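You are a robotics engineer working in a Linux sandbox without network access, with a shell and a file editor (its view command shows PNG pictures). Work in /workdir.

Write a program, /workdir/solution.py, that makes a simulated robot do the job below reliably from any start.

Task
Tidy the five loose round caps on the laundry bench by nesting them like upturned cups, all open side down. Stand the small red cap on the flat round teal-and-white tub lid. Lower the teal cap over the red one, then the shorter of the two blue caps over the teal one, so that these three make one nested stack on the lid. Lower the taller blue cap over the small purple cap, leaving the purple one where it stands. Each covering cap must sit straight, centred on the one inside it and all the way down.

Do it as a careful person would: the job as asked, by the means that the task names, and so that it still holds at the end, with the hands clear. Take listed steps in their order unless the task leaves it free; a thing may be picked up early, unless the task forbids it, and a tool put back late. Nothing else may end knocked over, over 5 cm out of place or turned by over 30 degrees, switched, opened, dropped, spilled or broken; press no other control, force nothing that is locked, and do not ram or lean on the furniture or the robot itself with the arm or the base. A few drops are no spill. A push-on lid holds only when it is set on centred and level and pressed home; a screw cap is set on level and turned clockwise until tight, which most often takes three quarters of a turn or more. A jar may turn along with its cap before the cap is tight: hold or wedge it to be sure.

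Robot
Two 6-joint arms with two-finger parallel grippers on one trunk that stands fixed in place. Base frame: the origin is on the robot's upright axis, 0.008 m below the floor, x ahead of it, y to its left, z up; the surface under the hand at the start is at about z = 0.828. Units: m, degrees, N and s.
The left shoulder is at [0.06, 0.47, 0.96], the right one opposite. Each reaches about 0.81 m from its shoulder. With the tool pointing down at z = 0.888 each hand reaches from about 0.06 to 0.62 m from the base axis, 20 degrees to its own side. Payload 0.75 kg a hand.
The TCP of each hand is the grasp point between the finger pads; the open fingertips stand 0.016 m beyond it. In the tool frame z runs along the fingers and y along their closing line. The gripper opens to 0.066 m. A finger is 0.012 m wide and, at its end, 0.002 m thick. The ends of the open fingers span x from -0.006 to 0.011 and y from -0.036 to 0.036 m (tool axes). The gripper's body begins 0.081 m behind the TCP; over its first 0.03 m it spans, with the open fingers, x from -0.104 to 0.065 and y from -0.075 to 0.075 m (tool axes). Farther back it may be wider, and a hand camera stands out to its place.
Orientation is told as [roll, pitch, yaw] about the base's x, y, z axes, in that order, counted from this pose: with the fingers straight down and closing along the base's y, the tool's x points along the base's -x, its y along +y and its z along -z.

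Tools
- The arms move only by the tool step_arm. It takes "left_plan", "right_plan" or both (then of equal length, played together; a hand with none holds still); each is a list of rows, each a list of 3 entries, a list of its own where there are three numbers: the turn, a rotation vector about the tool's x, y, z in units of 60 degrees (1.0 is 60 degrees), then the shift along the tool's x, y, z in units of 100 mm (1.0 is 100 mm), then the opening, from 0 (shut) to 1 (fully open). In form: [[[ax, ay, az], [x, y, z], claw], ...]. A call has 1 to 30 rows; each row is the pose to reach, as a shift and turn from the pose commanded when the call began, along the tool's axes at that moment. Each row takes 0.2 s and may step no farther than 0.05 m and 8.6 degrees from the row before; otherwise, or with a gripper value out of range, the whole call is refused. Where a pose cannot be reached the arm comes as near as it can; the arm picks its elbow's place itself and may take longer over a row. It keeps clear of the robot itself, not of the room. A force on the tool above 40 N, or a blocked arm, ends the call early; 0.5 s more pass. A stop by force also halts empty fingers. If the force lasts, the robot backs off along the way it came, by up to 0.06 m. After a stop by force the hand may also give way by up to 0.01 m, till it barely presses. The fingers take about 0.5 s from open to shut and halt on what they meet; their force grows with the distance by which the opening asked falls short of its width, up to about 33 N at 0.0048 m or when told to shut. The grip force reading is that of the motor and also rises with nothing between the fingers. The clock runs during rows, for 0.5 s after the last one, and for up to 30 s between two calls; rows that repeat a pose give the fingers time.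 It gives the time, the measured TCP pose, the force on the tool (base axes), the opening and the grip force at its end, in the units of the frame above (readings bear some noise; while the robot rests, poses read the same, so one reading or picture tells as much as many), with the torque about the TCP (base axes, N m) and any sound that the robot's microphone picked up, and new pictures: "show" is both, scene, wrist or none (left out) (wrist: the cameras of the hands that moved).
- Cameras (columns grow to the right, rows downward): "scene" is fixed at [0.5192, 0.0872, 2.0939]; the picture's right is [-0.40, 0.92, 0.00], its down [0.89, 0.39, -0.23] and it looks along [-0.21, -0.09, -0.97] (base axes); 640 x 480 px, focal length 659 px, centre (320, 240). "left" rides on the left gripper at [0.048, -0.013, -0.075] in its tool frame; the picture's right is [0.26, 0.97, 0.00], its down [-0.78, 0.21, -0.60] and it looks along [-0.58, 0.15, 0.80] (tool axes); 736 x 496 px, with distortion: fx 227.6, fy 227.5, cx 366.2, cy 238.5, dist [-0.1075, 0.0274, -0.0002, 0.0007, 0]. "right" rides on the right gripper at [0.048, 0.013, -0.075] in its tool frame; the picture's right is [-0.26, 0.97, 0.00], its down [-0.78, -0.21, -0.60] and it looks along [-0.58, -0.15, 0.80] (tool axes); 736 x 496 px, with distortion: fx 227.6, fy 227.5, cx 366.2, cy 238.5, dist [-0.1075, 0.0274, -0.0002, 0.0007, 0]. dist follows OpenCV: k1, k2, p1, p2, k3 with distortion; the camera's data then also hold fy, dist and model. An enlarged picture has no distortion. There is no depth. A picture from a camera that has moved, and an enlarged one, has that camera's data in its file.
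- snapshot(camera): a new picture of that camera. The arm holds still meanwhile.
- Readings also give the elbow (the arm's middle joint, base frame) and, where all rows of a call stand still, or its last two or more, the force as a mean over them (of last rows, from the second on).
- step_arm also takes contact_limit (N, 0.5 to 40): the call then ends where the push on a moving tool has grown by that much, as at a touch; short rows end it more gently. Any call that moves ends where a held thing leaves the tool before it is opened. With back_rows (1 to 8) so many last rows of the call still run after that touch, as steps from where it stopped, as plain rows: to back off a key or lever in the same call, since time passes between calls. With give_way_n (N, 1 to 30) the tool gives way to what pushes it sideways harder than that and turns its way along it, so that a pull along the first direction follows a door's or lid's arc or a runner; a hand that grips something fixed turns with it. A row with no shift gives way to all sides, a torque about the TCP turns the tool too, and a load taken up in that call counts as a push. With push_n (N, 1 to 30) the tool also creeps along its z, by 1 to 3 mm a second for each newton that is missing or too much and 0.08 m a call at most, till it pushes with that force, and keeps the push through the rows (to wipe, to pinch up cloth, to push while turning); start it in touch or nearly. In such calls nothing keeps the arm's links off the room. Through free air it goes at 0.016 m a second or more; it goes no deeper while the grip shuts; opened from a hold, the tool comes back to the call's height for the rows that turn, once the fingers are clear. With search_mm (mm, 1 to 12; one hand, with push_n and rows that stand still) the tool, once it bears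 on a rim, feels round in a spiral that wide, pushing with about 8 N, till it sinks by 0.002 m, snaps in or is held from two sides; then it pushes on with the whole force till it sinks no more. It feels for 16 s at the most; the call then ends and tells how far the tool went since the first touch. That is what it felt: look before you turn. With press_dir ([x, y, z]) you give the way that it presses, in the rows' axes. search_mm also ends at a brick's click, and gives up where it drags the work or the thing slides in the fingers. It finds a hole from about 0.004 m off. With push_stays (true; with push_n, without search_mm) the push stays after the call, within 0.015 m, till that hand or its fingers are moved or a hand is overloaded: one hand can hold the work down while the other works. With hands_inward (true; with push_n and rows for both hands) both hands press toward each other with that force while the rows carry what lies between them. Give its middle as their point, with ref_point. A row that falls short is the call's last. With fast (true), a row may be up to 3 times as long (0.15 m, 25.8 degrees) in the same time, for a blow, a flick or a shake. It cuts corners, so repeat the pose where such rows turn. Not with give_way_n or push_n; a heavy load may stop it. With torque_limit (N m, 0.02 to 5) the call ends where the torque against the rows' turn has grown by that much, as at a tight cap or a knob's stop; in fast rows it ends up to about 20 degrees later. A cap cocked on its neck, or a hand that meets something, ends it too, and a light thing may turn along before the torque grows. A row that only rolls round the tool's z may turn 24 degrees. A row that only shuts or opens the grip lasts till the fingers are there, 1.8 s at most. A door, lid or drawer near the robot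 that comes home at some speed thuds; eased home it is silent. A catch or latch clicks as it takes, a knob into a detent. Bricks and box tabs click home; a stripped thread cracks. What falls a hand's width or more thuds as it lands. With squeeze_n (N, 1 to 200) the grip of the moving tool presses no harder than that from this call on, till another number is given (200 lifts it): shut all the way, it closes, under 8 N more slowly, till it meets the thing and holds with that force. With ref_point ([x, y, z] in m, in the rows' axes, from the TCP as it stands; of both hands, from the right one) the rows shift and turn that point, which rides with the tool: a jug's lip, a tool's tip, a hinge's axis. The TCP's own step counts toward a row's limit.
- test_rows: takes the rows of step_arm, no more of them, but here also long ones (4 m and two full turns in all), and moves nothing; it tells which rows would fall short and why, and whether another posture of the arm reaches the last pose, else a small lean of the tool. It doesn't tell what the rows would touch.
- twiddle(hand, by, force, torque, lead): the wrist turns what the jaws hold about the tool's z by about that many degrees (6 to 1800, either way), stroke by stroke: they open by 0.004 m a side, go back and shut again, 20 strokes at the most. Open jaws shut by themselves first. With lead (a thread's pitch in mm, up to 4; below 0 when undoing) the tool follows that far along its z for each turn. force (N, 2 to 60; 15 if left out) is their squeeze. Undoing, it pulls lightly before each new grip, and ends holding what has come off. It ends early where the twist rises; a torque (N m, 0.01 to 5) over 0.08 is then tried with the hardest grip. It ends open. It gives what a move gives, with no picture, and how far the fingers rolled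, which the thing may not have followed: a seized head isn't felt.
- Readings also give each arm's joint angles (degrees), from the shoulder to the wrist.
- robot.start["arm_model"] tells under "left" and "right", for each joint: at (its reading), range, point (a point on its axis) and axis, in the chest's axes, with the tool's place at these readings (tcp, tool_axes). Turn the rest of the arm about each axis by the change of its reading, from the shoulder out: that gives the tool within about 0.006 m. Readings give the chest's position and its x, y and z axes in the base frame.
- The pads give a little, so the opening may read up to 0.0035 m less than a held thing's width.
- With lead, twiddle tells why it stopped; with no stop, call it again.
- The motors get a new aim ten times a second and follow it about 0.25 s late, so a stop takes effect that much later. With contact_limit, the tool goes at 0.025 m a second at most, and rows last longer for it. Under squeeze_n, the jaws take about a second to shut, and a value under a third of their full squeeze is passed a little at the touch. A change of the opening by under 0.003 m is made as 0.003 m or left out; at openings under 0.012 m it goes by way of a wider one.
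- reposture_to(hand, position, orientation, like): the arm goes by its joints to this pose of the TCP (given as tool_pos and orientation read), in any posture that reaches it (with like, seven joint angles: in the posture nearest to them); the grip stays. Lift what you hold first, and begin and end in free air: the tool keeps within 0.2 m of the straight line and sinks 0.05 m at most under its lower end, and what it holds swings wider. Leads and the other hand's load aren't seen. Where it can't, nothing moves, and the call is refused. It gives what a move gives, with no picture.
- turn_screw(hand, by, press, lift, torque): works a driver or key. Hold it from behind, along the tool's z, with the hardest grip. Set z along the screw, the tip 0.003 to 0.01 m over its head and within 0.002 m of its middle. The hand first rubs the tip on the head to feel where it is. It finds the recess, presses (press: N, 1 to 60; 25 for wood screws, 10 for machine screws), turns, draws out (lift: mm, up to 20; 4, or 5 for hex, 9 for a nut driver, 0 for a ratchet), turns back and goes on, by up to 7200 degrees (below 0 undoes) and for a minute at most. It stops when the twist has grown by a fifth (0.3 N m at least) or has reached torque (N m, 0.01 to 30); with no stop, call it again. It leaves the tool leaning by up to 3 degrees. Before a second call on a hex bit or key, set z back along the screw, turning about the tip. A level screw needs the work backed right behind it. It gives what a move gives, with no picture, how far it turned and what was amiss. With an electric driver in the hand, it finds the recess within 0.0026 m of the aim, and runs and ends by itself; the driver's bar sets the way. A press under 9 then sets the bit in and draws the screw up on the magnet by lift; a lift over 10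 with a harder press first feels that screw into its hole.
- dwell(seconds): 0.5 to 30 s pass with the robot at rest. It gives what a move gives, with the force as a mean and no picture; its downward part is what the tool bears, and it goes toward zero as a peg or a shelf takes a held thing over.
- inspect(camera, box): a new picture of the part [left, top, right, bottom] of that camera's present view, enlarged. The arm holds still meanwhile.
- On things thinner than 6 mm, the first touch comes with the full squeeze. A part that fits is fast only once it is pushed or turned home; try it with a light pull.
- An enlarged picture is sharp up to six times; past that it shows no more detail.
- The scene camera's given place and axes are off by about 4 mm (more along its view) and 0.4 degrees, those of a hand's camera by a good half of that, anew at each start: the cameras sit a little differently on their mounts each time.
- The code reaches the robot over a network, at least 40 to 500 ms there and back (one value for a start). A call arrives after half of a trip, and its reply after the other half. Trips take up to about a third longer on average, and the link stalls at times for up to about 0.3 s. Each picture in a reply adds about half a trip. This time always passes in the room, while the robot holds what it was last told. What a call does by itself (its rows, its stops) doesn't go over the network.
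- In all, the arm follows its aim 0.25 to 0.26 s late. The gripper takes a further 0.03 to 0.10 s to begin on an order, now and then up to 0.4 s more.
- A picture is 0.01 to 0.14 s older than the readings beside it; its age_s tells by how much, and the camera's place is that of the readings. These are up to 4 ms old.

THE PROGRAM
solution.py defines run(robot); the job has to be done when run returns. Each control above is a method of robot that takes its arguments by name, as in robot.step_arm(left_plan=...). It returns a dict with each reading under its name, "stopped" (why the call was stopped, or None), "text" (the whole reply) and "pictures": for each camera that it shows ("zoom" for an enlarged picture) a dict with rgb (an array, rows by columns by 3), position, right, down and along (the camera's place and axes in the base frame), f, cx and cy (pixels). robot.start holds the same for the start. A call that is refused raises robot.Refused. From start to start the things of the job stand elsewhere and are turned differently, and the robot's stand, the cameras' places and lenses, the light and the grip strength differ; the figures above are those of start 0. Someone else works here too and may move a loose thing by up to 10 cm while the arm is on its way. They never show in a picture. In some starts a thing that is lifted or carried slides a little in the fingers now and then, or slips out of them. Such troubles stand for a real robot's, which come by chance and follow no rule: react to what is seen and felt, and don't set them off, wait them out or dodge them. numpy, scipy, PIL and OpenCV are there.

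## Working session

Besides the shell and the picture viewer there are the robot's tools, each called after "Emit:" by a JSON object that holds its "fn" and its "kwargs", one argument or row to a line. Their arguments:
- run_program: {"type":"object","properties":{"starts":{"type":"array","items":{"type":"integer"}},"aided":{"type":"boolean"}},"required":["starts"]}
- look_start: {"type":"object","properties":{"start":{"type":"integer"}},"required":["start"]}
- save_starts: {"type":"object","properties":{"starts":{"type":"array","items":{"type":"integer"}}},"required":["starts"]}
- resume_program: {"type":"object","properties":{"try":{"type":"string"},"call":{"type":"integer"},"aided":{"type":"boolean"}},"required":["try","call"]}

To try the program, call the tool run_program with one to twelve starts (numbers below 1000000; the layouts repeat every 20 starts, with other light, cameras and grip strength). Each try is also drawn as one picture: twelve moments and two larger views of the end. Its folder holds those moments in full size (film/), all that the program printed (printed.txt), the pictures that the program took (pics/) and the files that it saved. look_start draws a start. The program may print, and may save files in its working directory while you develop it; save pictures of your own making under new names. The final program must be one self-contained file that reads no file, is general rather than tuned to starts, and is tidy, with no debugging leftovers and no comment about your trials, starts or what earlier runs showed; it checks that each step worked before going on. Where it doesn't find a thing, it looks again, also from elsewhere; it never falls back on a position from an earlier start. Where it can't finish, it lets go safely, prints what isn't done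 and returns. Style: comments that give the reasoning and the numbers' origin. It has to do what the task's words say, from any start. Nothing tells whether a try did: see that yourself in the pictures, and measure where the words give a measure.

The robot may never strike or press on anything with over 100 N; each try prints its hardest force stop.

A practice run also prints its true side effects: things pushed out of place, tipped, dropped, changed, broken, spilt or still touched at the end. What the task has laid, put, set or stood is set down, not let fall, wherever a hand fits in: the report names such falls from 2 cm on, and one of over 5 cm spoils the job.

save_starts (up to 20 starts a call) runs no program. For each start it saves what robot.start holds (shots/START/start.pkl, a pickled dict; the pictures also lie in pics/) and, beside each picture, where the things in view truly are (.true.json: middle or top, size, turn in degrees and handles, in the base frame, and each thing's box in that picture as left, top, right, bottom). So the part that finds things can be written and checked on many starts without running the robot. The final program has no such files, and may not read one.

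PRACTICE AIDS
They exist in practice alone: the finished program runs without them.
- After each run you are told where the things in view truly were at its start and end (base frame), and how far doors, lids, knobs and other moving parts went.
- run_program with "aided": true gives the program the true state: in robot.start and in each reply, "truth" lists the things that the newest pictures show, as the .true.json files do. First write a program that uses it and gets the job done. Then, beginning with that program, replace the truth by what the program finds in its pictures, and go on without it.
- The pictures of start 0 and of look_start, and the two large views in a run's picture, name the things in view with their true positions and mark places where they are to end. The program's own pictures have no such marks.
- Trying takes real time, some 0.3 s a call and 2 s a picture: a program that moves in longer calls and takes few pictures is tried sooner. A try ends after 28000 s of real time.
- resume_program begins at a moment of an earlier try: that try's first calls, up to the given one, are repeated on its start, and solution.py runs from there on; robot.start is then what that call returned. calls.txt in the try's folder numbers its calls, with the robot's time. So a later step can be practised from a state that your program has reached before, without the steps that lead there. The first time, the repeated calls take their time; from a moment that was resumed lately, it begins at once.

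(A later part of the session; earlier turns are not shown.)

View /workdir/pics/m_scene0.png

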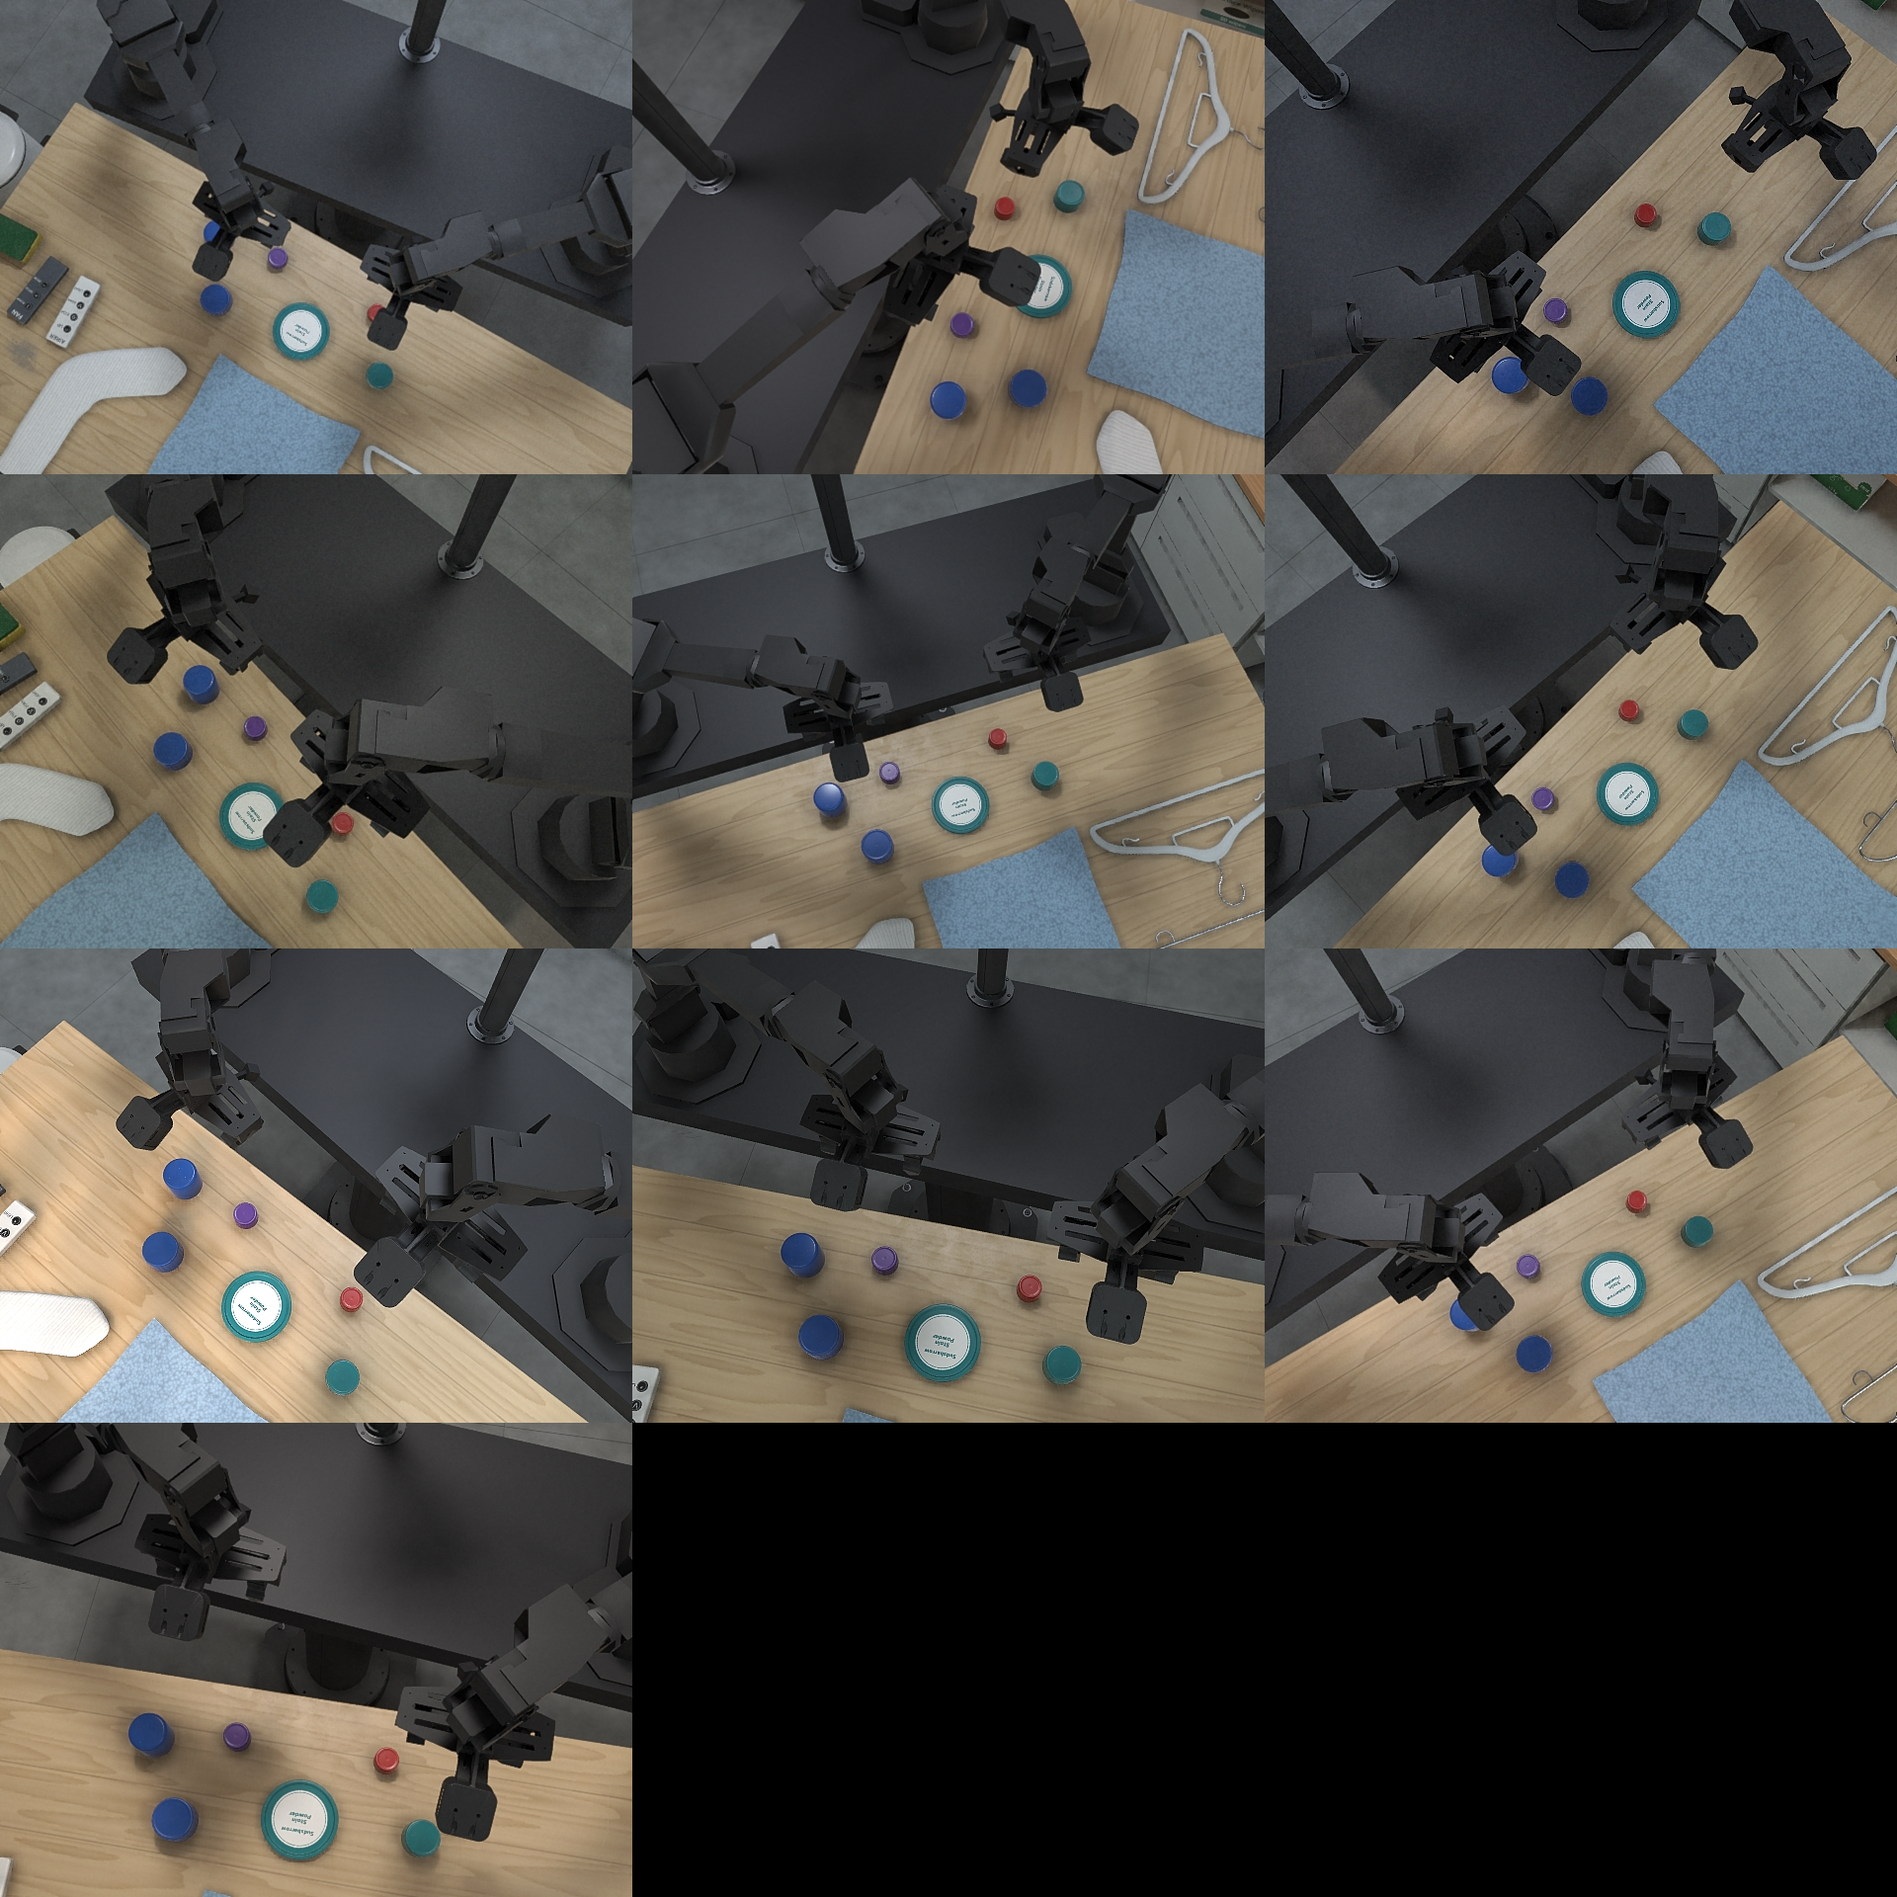

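View /workdir/pics/m_scene1.png

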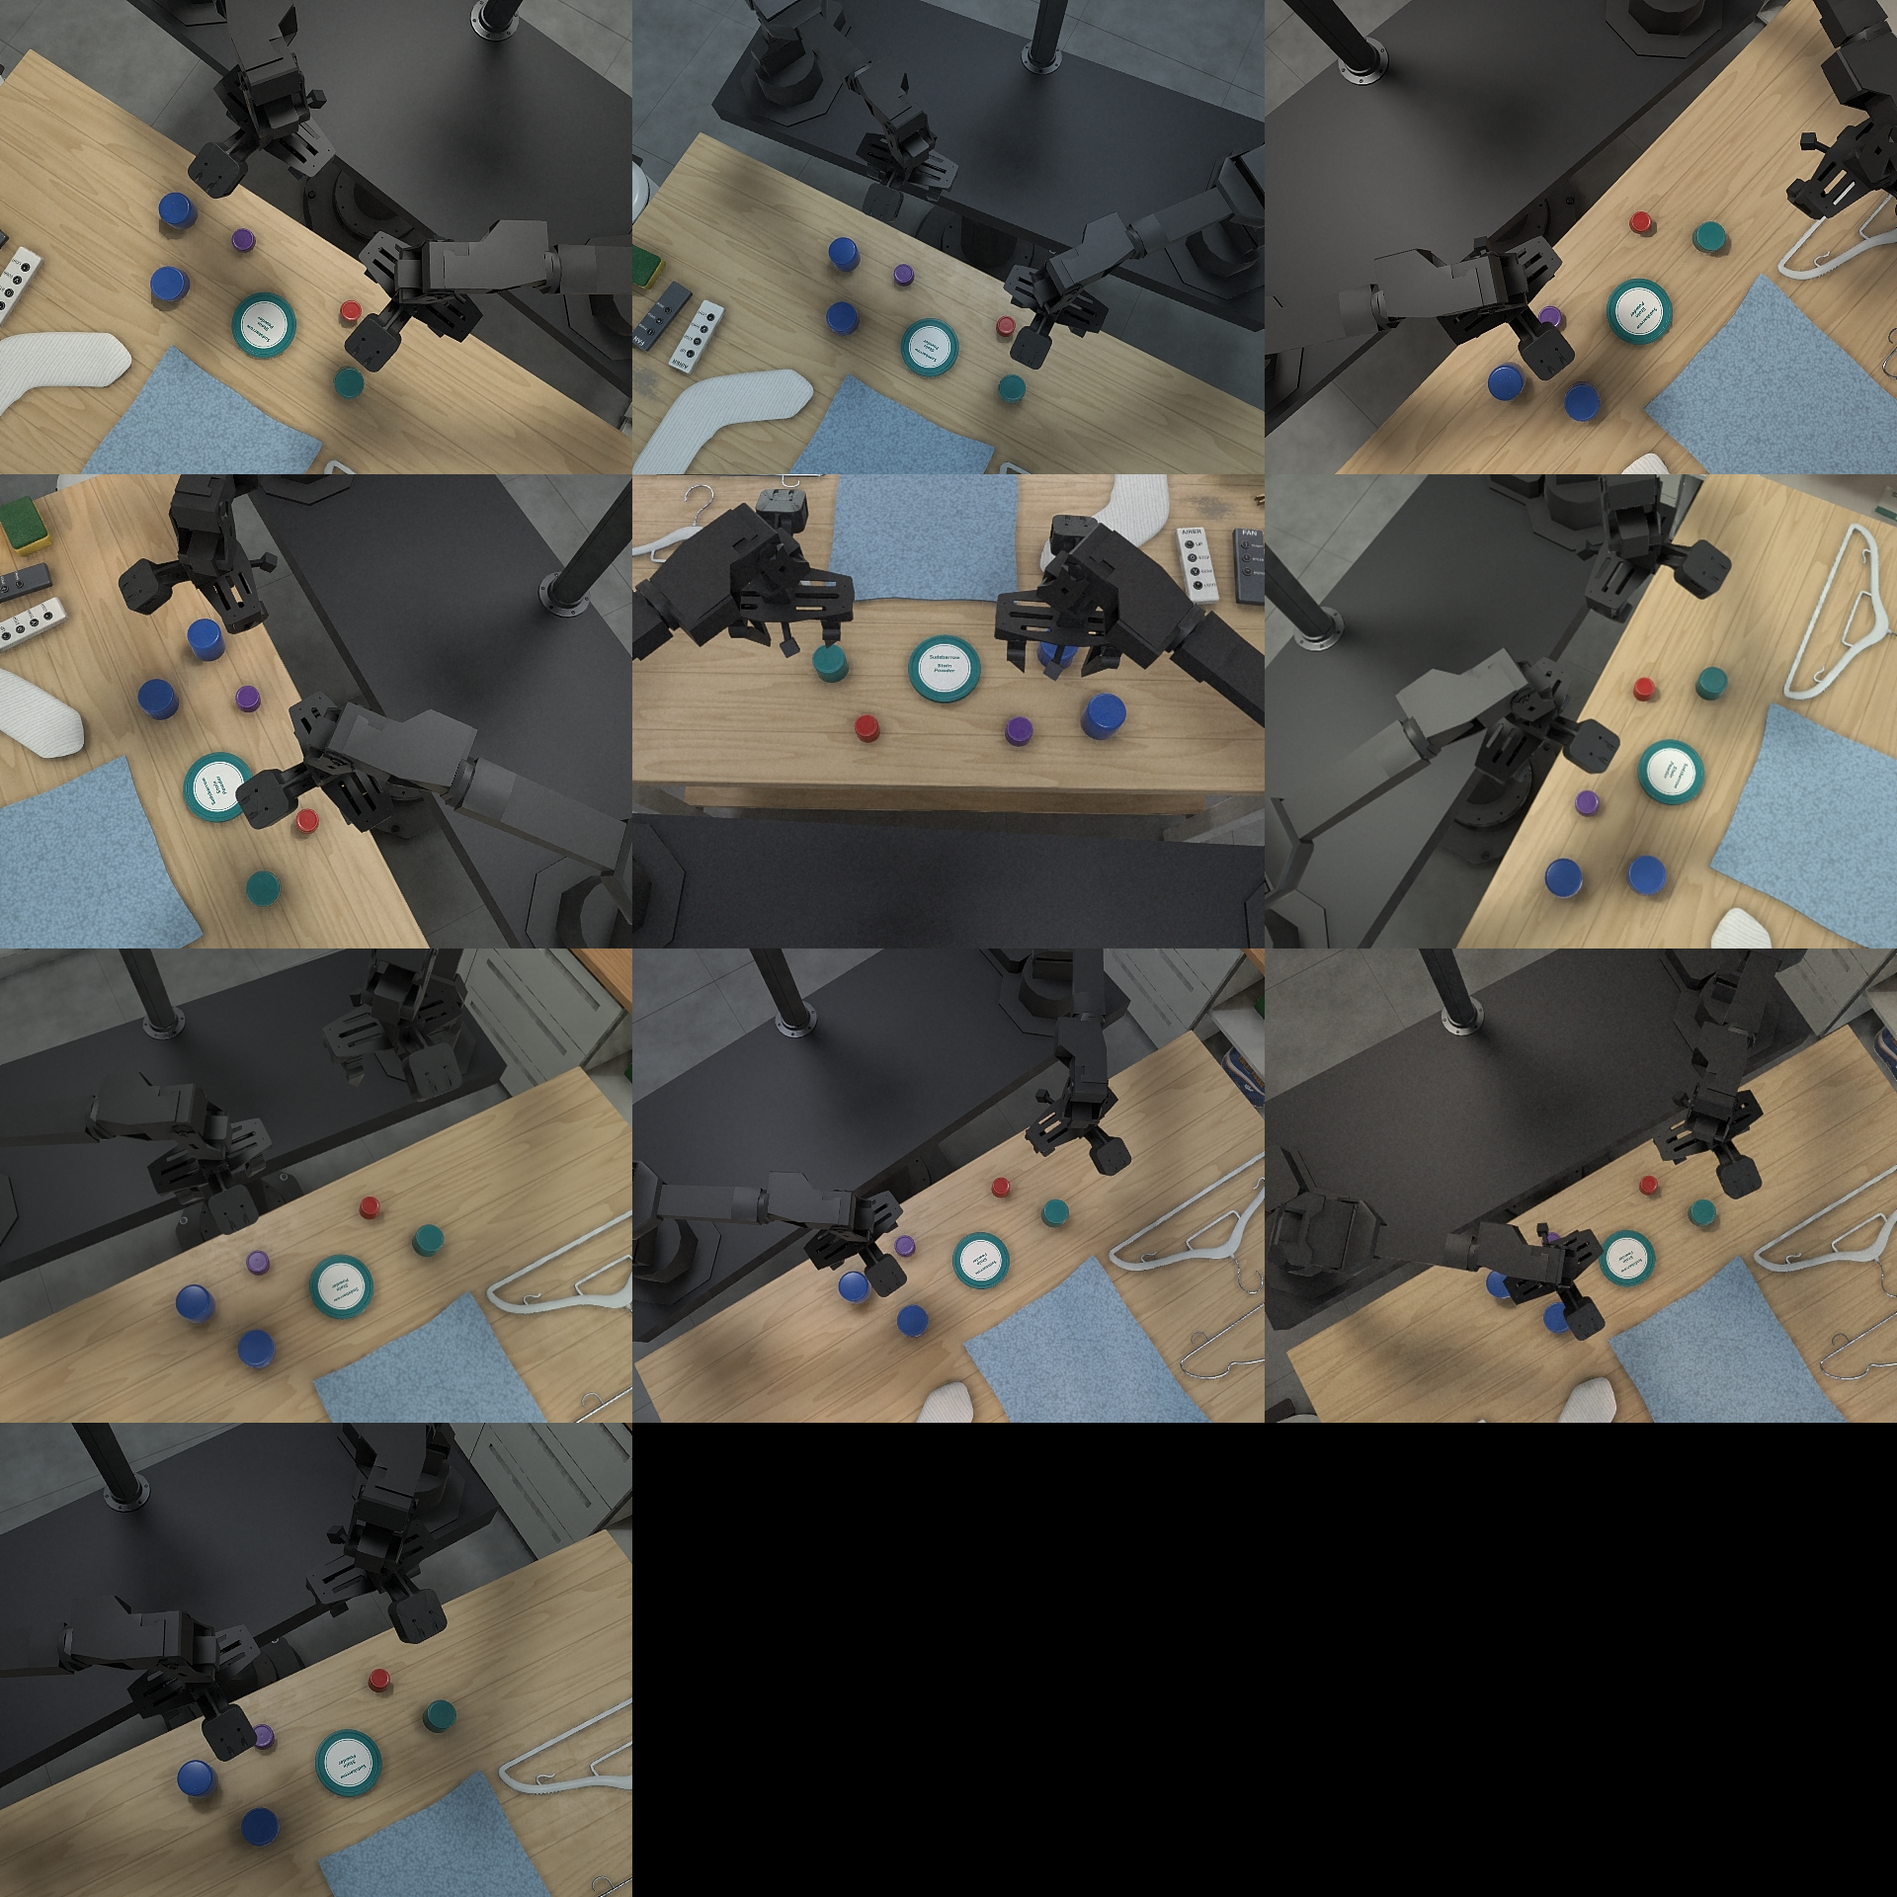

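View /workdir/pics/m_right0.png

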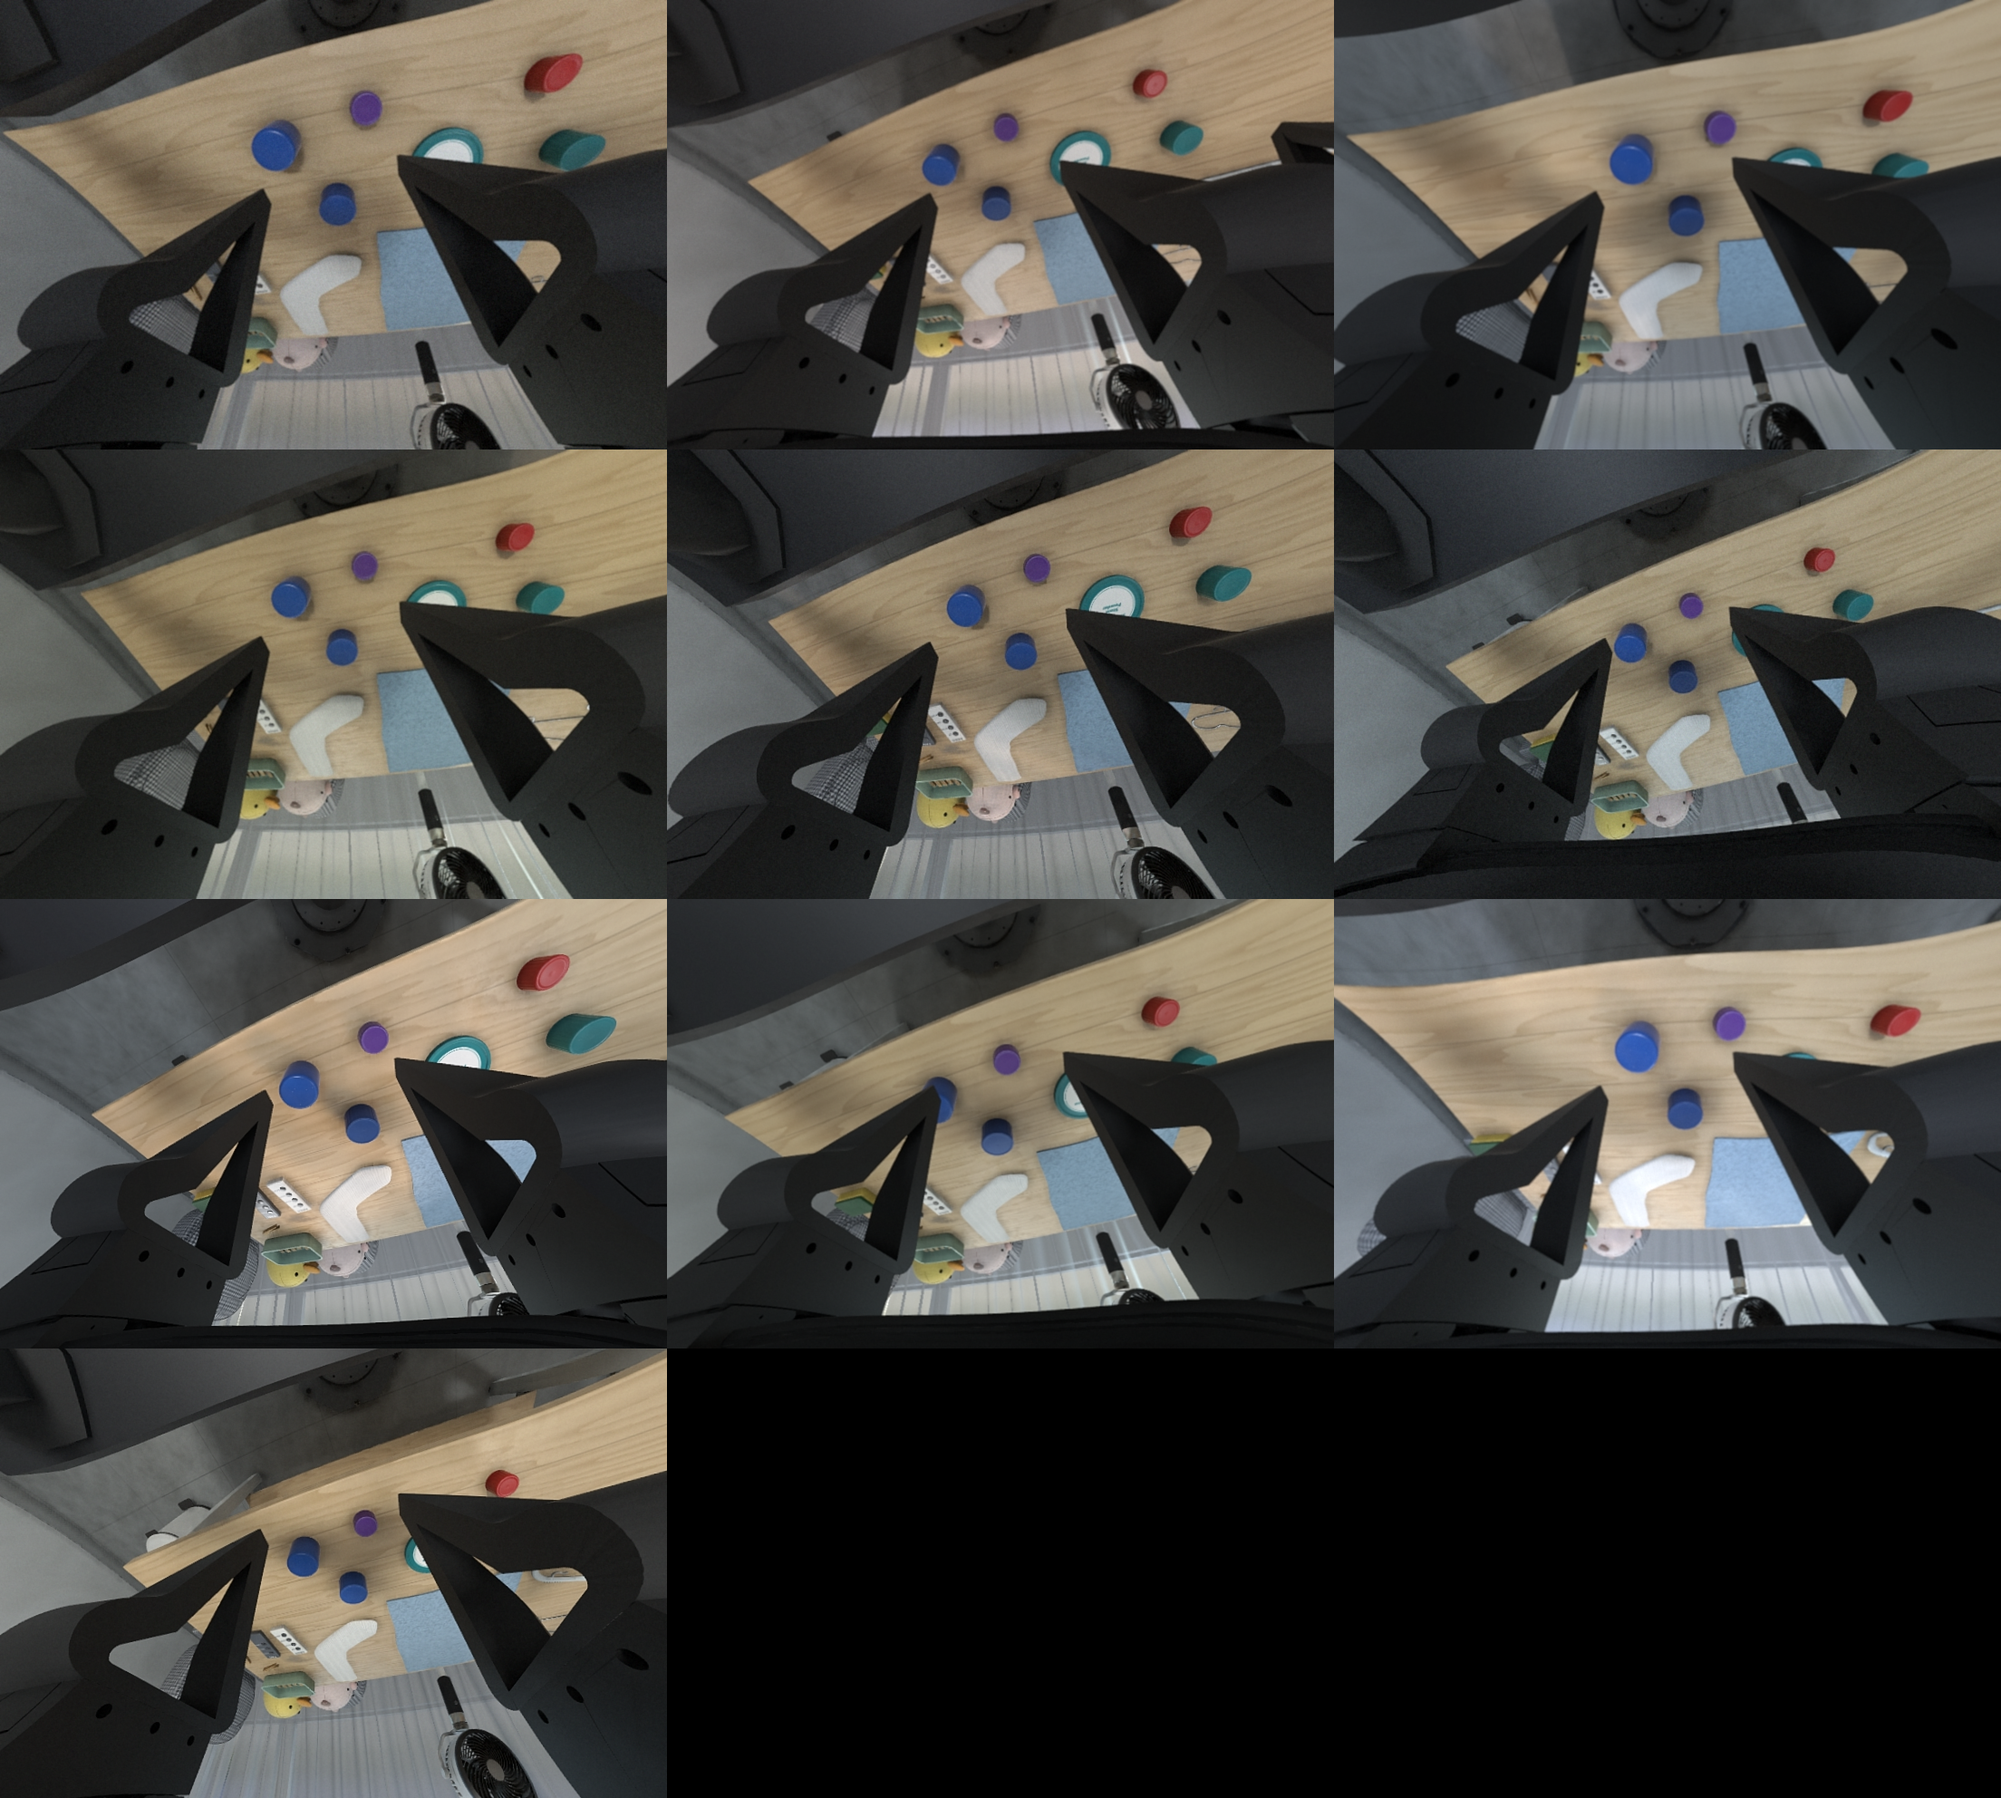

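```bash
cd /workdir; mkdir -p dev; cat > dev/probe_common.py <<'E'
import numpy as np, pickle, time
from scipy.spatial.transform import Rotation as Rot
R0=np.diag([-1.,1,-1])
def rpy2R(o): return Rot.from_euler('xyz',o,degrees=True).as_matrix()@R0
def R2rpy(R): return Rot.from_matrix(R@R0).as_euler('xyz',degrees=True)
LOG=[]
class Arm:
    def __init__(s,robot,h):
        s.r=robot;s.h=h;s.last=robot.start
        s.p=np.array(robot.start[h+'_tool_pos']);s.R=rpy2R(robot.start[h+'_orientation']);s.g=1.
    def log(s,tag,rep):
        s.last=rep;h=s.h
        LOG.append((tag,h,s.p.copy(),s.R.copy(),rep))
        print(tag,h,'t',rep['t'],'cmd',np.round(s.p,4),np.round(R2rpy(s.R),1),'err',np.round((np.array(rep[h+'_tool_pos'])-s.p)*1e3,1),rep[h+'_orientation'],'F',rep[h+'_force'],'op',rep[h+'_opening'],rep[h+'_grasp_force'],rep[h+'_joint angles'],rep['stopped'])
        return rep
    def go(s,p=None,o=None,g=None,tag='go',step=0.03,hold=0,n=None,**kw):
        p=s.p if p is None else np.array(p,float);R=s.R if o is None else rpy2R(o)
        if g is not None:s.g=g
        rv=Rot.from_matrix(s.R.T@R).as_rotvec(degrees=True);d=s.R.T@(p-s.p)
        n=n or int(max(1,np.ceil(np.linalg.norm(d)/step),np.ceil(np.linalg.norm(rv)/6)))
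        rows=[[list(rv*k/n/60),list(d*k/n*10),s.g] for k in list(range(1,n+1))+[n]*hold]
        rep=s.r.step_arm(**{s.h+'_plan':rows},**kw)
        s.p=p;s.R=R
        return s.log(tag,rep)
    def rep(s,p,o,tag='rep'):
        rep=s.r.reposture_to(hand=s.h,position=list(p),orientation=list(o))
        s.p=np.array(p,float);s.R=rpy2R(o)
        return s.log(tag,rep)
def keep(tag,rep):
    LOG.append((tag,None,None,None,rep));return rep
def save(): pickle.dump(LOG,open('log.pkl','wb'))
SZ={(0.036,0.028):'red',(0.112,0.01):'lid',(0.05,0.036):'teal',(0.058,0.04):'short',(0.057,0.052):'tall',(0.04,0.024):'purple'}
def truth(rep):
    T=rep['truth']
    if isinstance(T,dict): T=T.get('things',T)
    return {SZ[(t['size'][0],t['size'][2])]:t for t in T if t['name']=='lid'}
def proj(pic,P):
    d=np.array(P)-pic['position'];x=d@pic['right']/(d@pic['along']);y=d@pic['down']/(d@pic['along'])
    if pic.get('dist') is not None:
        k=pic['dist'];r=x*x+y*y;m=1+k[0]*r+k[1]*r*r;x=x*m;y=y*m
    return np.array([x*pic['f']+pic['cx'],y*pic['f']+pic['cy']])
E
cat dev/probe_common.py > solution.py; cat >> solution.py <<'E'
def run(robot):
    try: run2(robot)
    finally: save()
def run2(robot):
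    keep('start',robot.start)
    print(robot.start['truth'])
    print([a for a in dir(robot) if not a.startswith('_')])
    T=truth(robot.start)
    L=Arm(robot,'left');R=Arm(robot,'right')
    L.go(tag='still');R.go(tag='still')
    L.go([0.33,0.42,1.08],[0,0,0]);R.go([0.33,-0.42,1.08],[0,0,0])
    s=keep('scene',robot.snapshot(camera='scene'))
    print(s['text'])
    for n,t in T.items():
        c=proj(s['pictures']['scene'],t['centre'])
        z=keep('zoom_'+n,robot.inspect(camera='scene',box=[int(c[0]-53),int(c[1]-40),int(c[0]+53),int(c[1]+40)]))
        print(z['text'],{k:(v if k!='rgb' else v.shape) for k,v in z['pictures']['zoom'].items()})
    z=keep('zoomall',robot.inspect(camera='scene',box=[180,200,420,420]))
    print({k:(v if k!='rgb' else v.shape) for k,v in z['pictures']['zoom'].items()})
    c=np.array(T['lid']['centre'])
    L.go(c+[0,0,0.12],show='wrist')
    z=keep('zl',robot.inspect(camera='left',box=[246,120,486,282]))
    print({k:(v if k!='rgb' else v.shape) for k,v in z['pictures']['zoom'].items()})
    z=keep('zl2',robot.inspect(camera='left',box=[0,0,368,248]))
    print({k:(v if k!='rgb' else v.shape) for k,v in z['pictures']['zoom'].items()})
    for i in range(3):L.go(tag='still')
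    for ax in range(3):
        for sg,n in((1,8),(-1,16),(1,8)):
            for i in range(n):
                d=np.zeros(3);d[ax]=sg*0.0015
                L.go(L.p+d,tag=f'ax{ax}')
    L.go([0.33,0.42,1.08],[0,0,0])
E
```

```text
(no output)
```

Emit:
{"fn": "run_program", "kwargs": {
  "starts": [0],
  "aided": true
}}

```text
start 0: the program ran to its end; ended at 99 s after 115 calls; force stops 0; side effects: none; picture: runs/002_start0/film.png
truly, at the start (base frame, m): lid middle [0.357, 0.13, 0.842], turned -96.0 degrees; lid middle [0.444, 0.009, 0.833], turned -96.0 degrees; lid middle [0.464, 0.178, 0.846], turned -96.0 degrees; lid middle [0.455, -0.163, 0.848], turned -96.0 degrees; lid middle [0.339, -0.21, 0.854], turned -96.0 degrees; lid middle [0.333, -0.089, 0.84], turned -96.0 degrees; rack light button middle [0.542, -0.399, 0.844], slid to -0.0 (shut 0.0, open 0.002); rack down button middle [0.567, -0.4, 0.844], slid to -0.0 (shut 0.0, open 0.002); rack stop button middle [0.592, -0.401, 0.844], slid to -0.0 (shut 0.0, open 0.002); drying rack remote middle [0.583, -0.409, 0.836], turned -92.0 degrees; rack up button middle [0.617, -0.402, 0.844], slid to -0.0 (shut 0.0, open 0.002)
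truly, at the end (base frame, m): lid middle [0.357, 0.13, 0.842], turned -96.0 degrees; lid middle [0.444, 0.009, 0.833], turned -96.0 degrees; lid middle [0.464, 0.178, 0.846], turned -96.0 degrees; lid middle [0.455, -0.163, 0.848], turned -96.0 degrees; lid middle [0.339, -0.21, 0.854], turned -96.0 degrees; lid middle [0.333, -0.089, 0.84], turned -96.0 degrees; rack light button middle [0.542, -0.399, 0.844], slid to -0.0 (shut 0.0, open 0.002); fan swing button middle [0.559, -0.482, 0.844], slid to -0.0 (shut 0.0, open 0.002); rack down button middle [0.567, -0.4, 0.844], slid to -0.0 (shut 0.0, open 0.002); sponge middle [0.502, -0.586, 0.845]; drying rack remote middle [0.583, -0.409, 0.836], turned -92.0 degrees; fan remote middle [0.573, -0.493, 0.836], turned -101.0 degrees; fan speed button middle [0.584, -0.487, 0.844], slid to -0.0 (shut 0.0, open 0.002); rack stop button middle [0.592, -0.401, 0.844], slid to -0.0 (shut 0.0, open 0.002); fan remote power button middle [0.608, -0.492, 0.844], slid to -0.0 (shut 0.0, open 0.002); rack up button middle [0.617, -0.402, 0.844], slid to -0.0 (shut 0.0, open 0.002)
truly, parts that move: rack light button slides from 0 (shut) to 2 (open) mm: -0 at the start, -0 to -0 on the way, -0 at the end; rack down button slides from 0 (shut) to 2 (open) mm: -0 at the start, -0 to -0 on the way, -0 at the end; rack stop button slides from 0 (shut) to 2 (open) mm: -0 at the start, -0 to -0 on the way, -0 at the end; rack up button slides from 0 (shut) to 2 (open) mm: -0 at the start, -0 to -0 on the way, -0 at the end; fan swing button slides from 0 (shut) to 2 (open) mm: -0 at the start, -0 to -0 on the way, -0 at the end; fan speed button slides from 0 (shut) to 2 (open) mm: -0 at the start, -0 to -0 on the way, -0 at the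 end; fan remote power button slides from 0 (shut) to 2 (open) mm: -0 at the start, -0 to -0 on the way, -0 at the end
1.3, 0.0] F [10.6, -14.0, -0.1] op 0.066 0.2 [49.1, 51.8, 0.0, 30.1, 0.1, 100.0, 49.0] None
ax2 left t 85.7 cmd [0.444 0.009 0.947] [0. 0. 0.] err [-15.3  34.5  -6.2] [1.2, 1.2, 0.0] F [20.4, -24.5, 4.4] op 0.066 0.1 [49.1, 51.8, 0.0, 30.2, 0.1, 99.7, 49.0] None
ax2 left t 86.5 cmd [0.444  0.009  0.9455] [0. 0. 0.] err [-15.5  34.9  -8.6] [1.4, 1.3, 0.0] F [22.2, -26.9, 3.9] op 0.066 0.1 [49.1, 51.8, 0.0, 31.0, 0.1, 99.1, 49.0] None
ax2 left t 87.5 cmd [0.444 0.009 0.944] [0. 0. 0.] err [-15.7  35.   -7.8] [1.3, 1.3, 0.0] F [9.5, -11.9, -1.3] op 0.066 0.0 [49.1, 51.5, 0.0, 31.6, 0.1, 98.7, 49.0] None
ax2 left t 88.3 cmd [0.444  0.009  0.9425] [0. 0. 0.] err [-15.6  34.8  -7.7] [1.3, 1.3, 0.0] F [22.7, -26.5, 3.9] op 0.066 0.0 [49.1, 51.5, 0.0, 31.9, 0.1, 98.5, 49.0] None
ax2 left t 89.1 cmd [0.444 0.009 0.941] [0. 0. 0.] err [-15.8  35.2  -8.6] [1.4, 1.3, 0.0] F [20.7, -26.7, 4.1] op 0.066 0.0 [49.1, 51.2, 0.0, 33.0, 0.1, 97.8, 49.0] None
ax2 left t 89.9 cmd [0.444  0.009  0.9425] [0. 0. 0.] err [-16.   35.4 -10.2] [1.4, 1.4, 0.0] F [-0.8, 1.0, -6.2] op 0.066 0.0 [49.1, 51.1, 0.0, 33.1, 0.1, 97.7, 49.0] None
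ax2 left t 90.8 cmd [0.444 0.009 0.944] [0. 0. 0.] err [-16.3  35.8 -11.1] [1.5, 1.4, 0.0] F [6.2, -9.4, -4.3] op 0.066 0.1 [49.1, 51.1, 0.0, 33.1, 0.1, 97.9, 49.0] None
ax2 left t 91.6 cmd [0.444  0.009  0.9455] [0. 0. 0.] err [-16.4  35.9 -10.3] [1.5, 1.4, 0.0] F [-1.4, 1.5, -7.4] op 0.066 0.1 [49.1, 51.1, 0.0, 32.7, 0.1, 98.3, 49.0] None
ax2 left t 92.4 cmd [0.444 0.009 0.947] [0. 0. 0.] err [-15.6  35.2  -4.2] [1.0, 1.0, 0.0] F [-6.0, 6.0, -6.9] op 0.066 0.1 [49.1, 51.0, 0.0, 31.4, 0.1, 99.1, 49.0] None
ax2 left t 93.2 cmd [0.444  0.009  0.9485] [0. 0. 0.] err [-15.3  34.8  -0.6] [0.7, 0.7, 0.0] F [-9.5, 10.5, -5.9] op 0.066 0.0 [49.1, 51.0, 0.0, 30.4, 0.1, 99.7, 49.0] None
ax2 left t 94.1 cmd [0.444 0.009 0.95 ] [0. 0. 0.] err [-15.3  34.9  -1.4] [0.7, 0.8, 0.0] F [-9.4, 9.3, -6.7] op 0.066 0.1 [49.1, 51.0, 0.0, 30.3, 0.1, 99.8, 49.0] None
ax2 left t 94.9 cmd [0.444  0.009  0.9515] [0. 0. 0.] err [-15.   34.5   4.1] [0.3, 0.4, 0.0] F [-12.7, 15.1, -6.8] op 0.066 0.0 [49.1, 50.9, 0.0, 29.1, 0.1, 100.6, 49.0] None
ax2 left t 95.7 cmd [0.444 0.009 0.953] [0. 0. 0.] err [-15.2  34.7   3.1] [0.4, 0.5, 0.0] F [-13.1, 14.2, -6.7] op 0.066 0.0 [49.1, 50.9, 0.0, 29.0, 0.1, 100.8, 49.0] None
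go left t 99.3 cmd [0.33 0.42 1.08] [0. 0. 0.] err [-13.4  38.    2.3] [-0.7, 0.2, -0.1] F [11.8, -1.5, 4.2] op 0.066 0.1 [2.1, -19.1, 0.0, 105.4, 0.7, 93.9, 2.0] None
```

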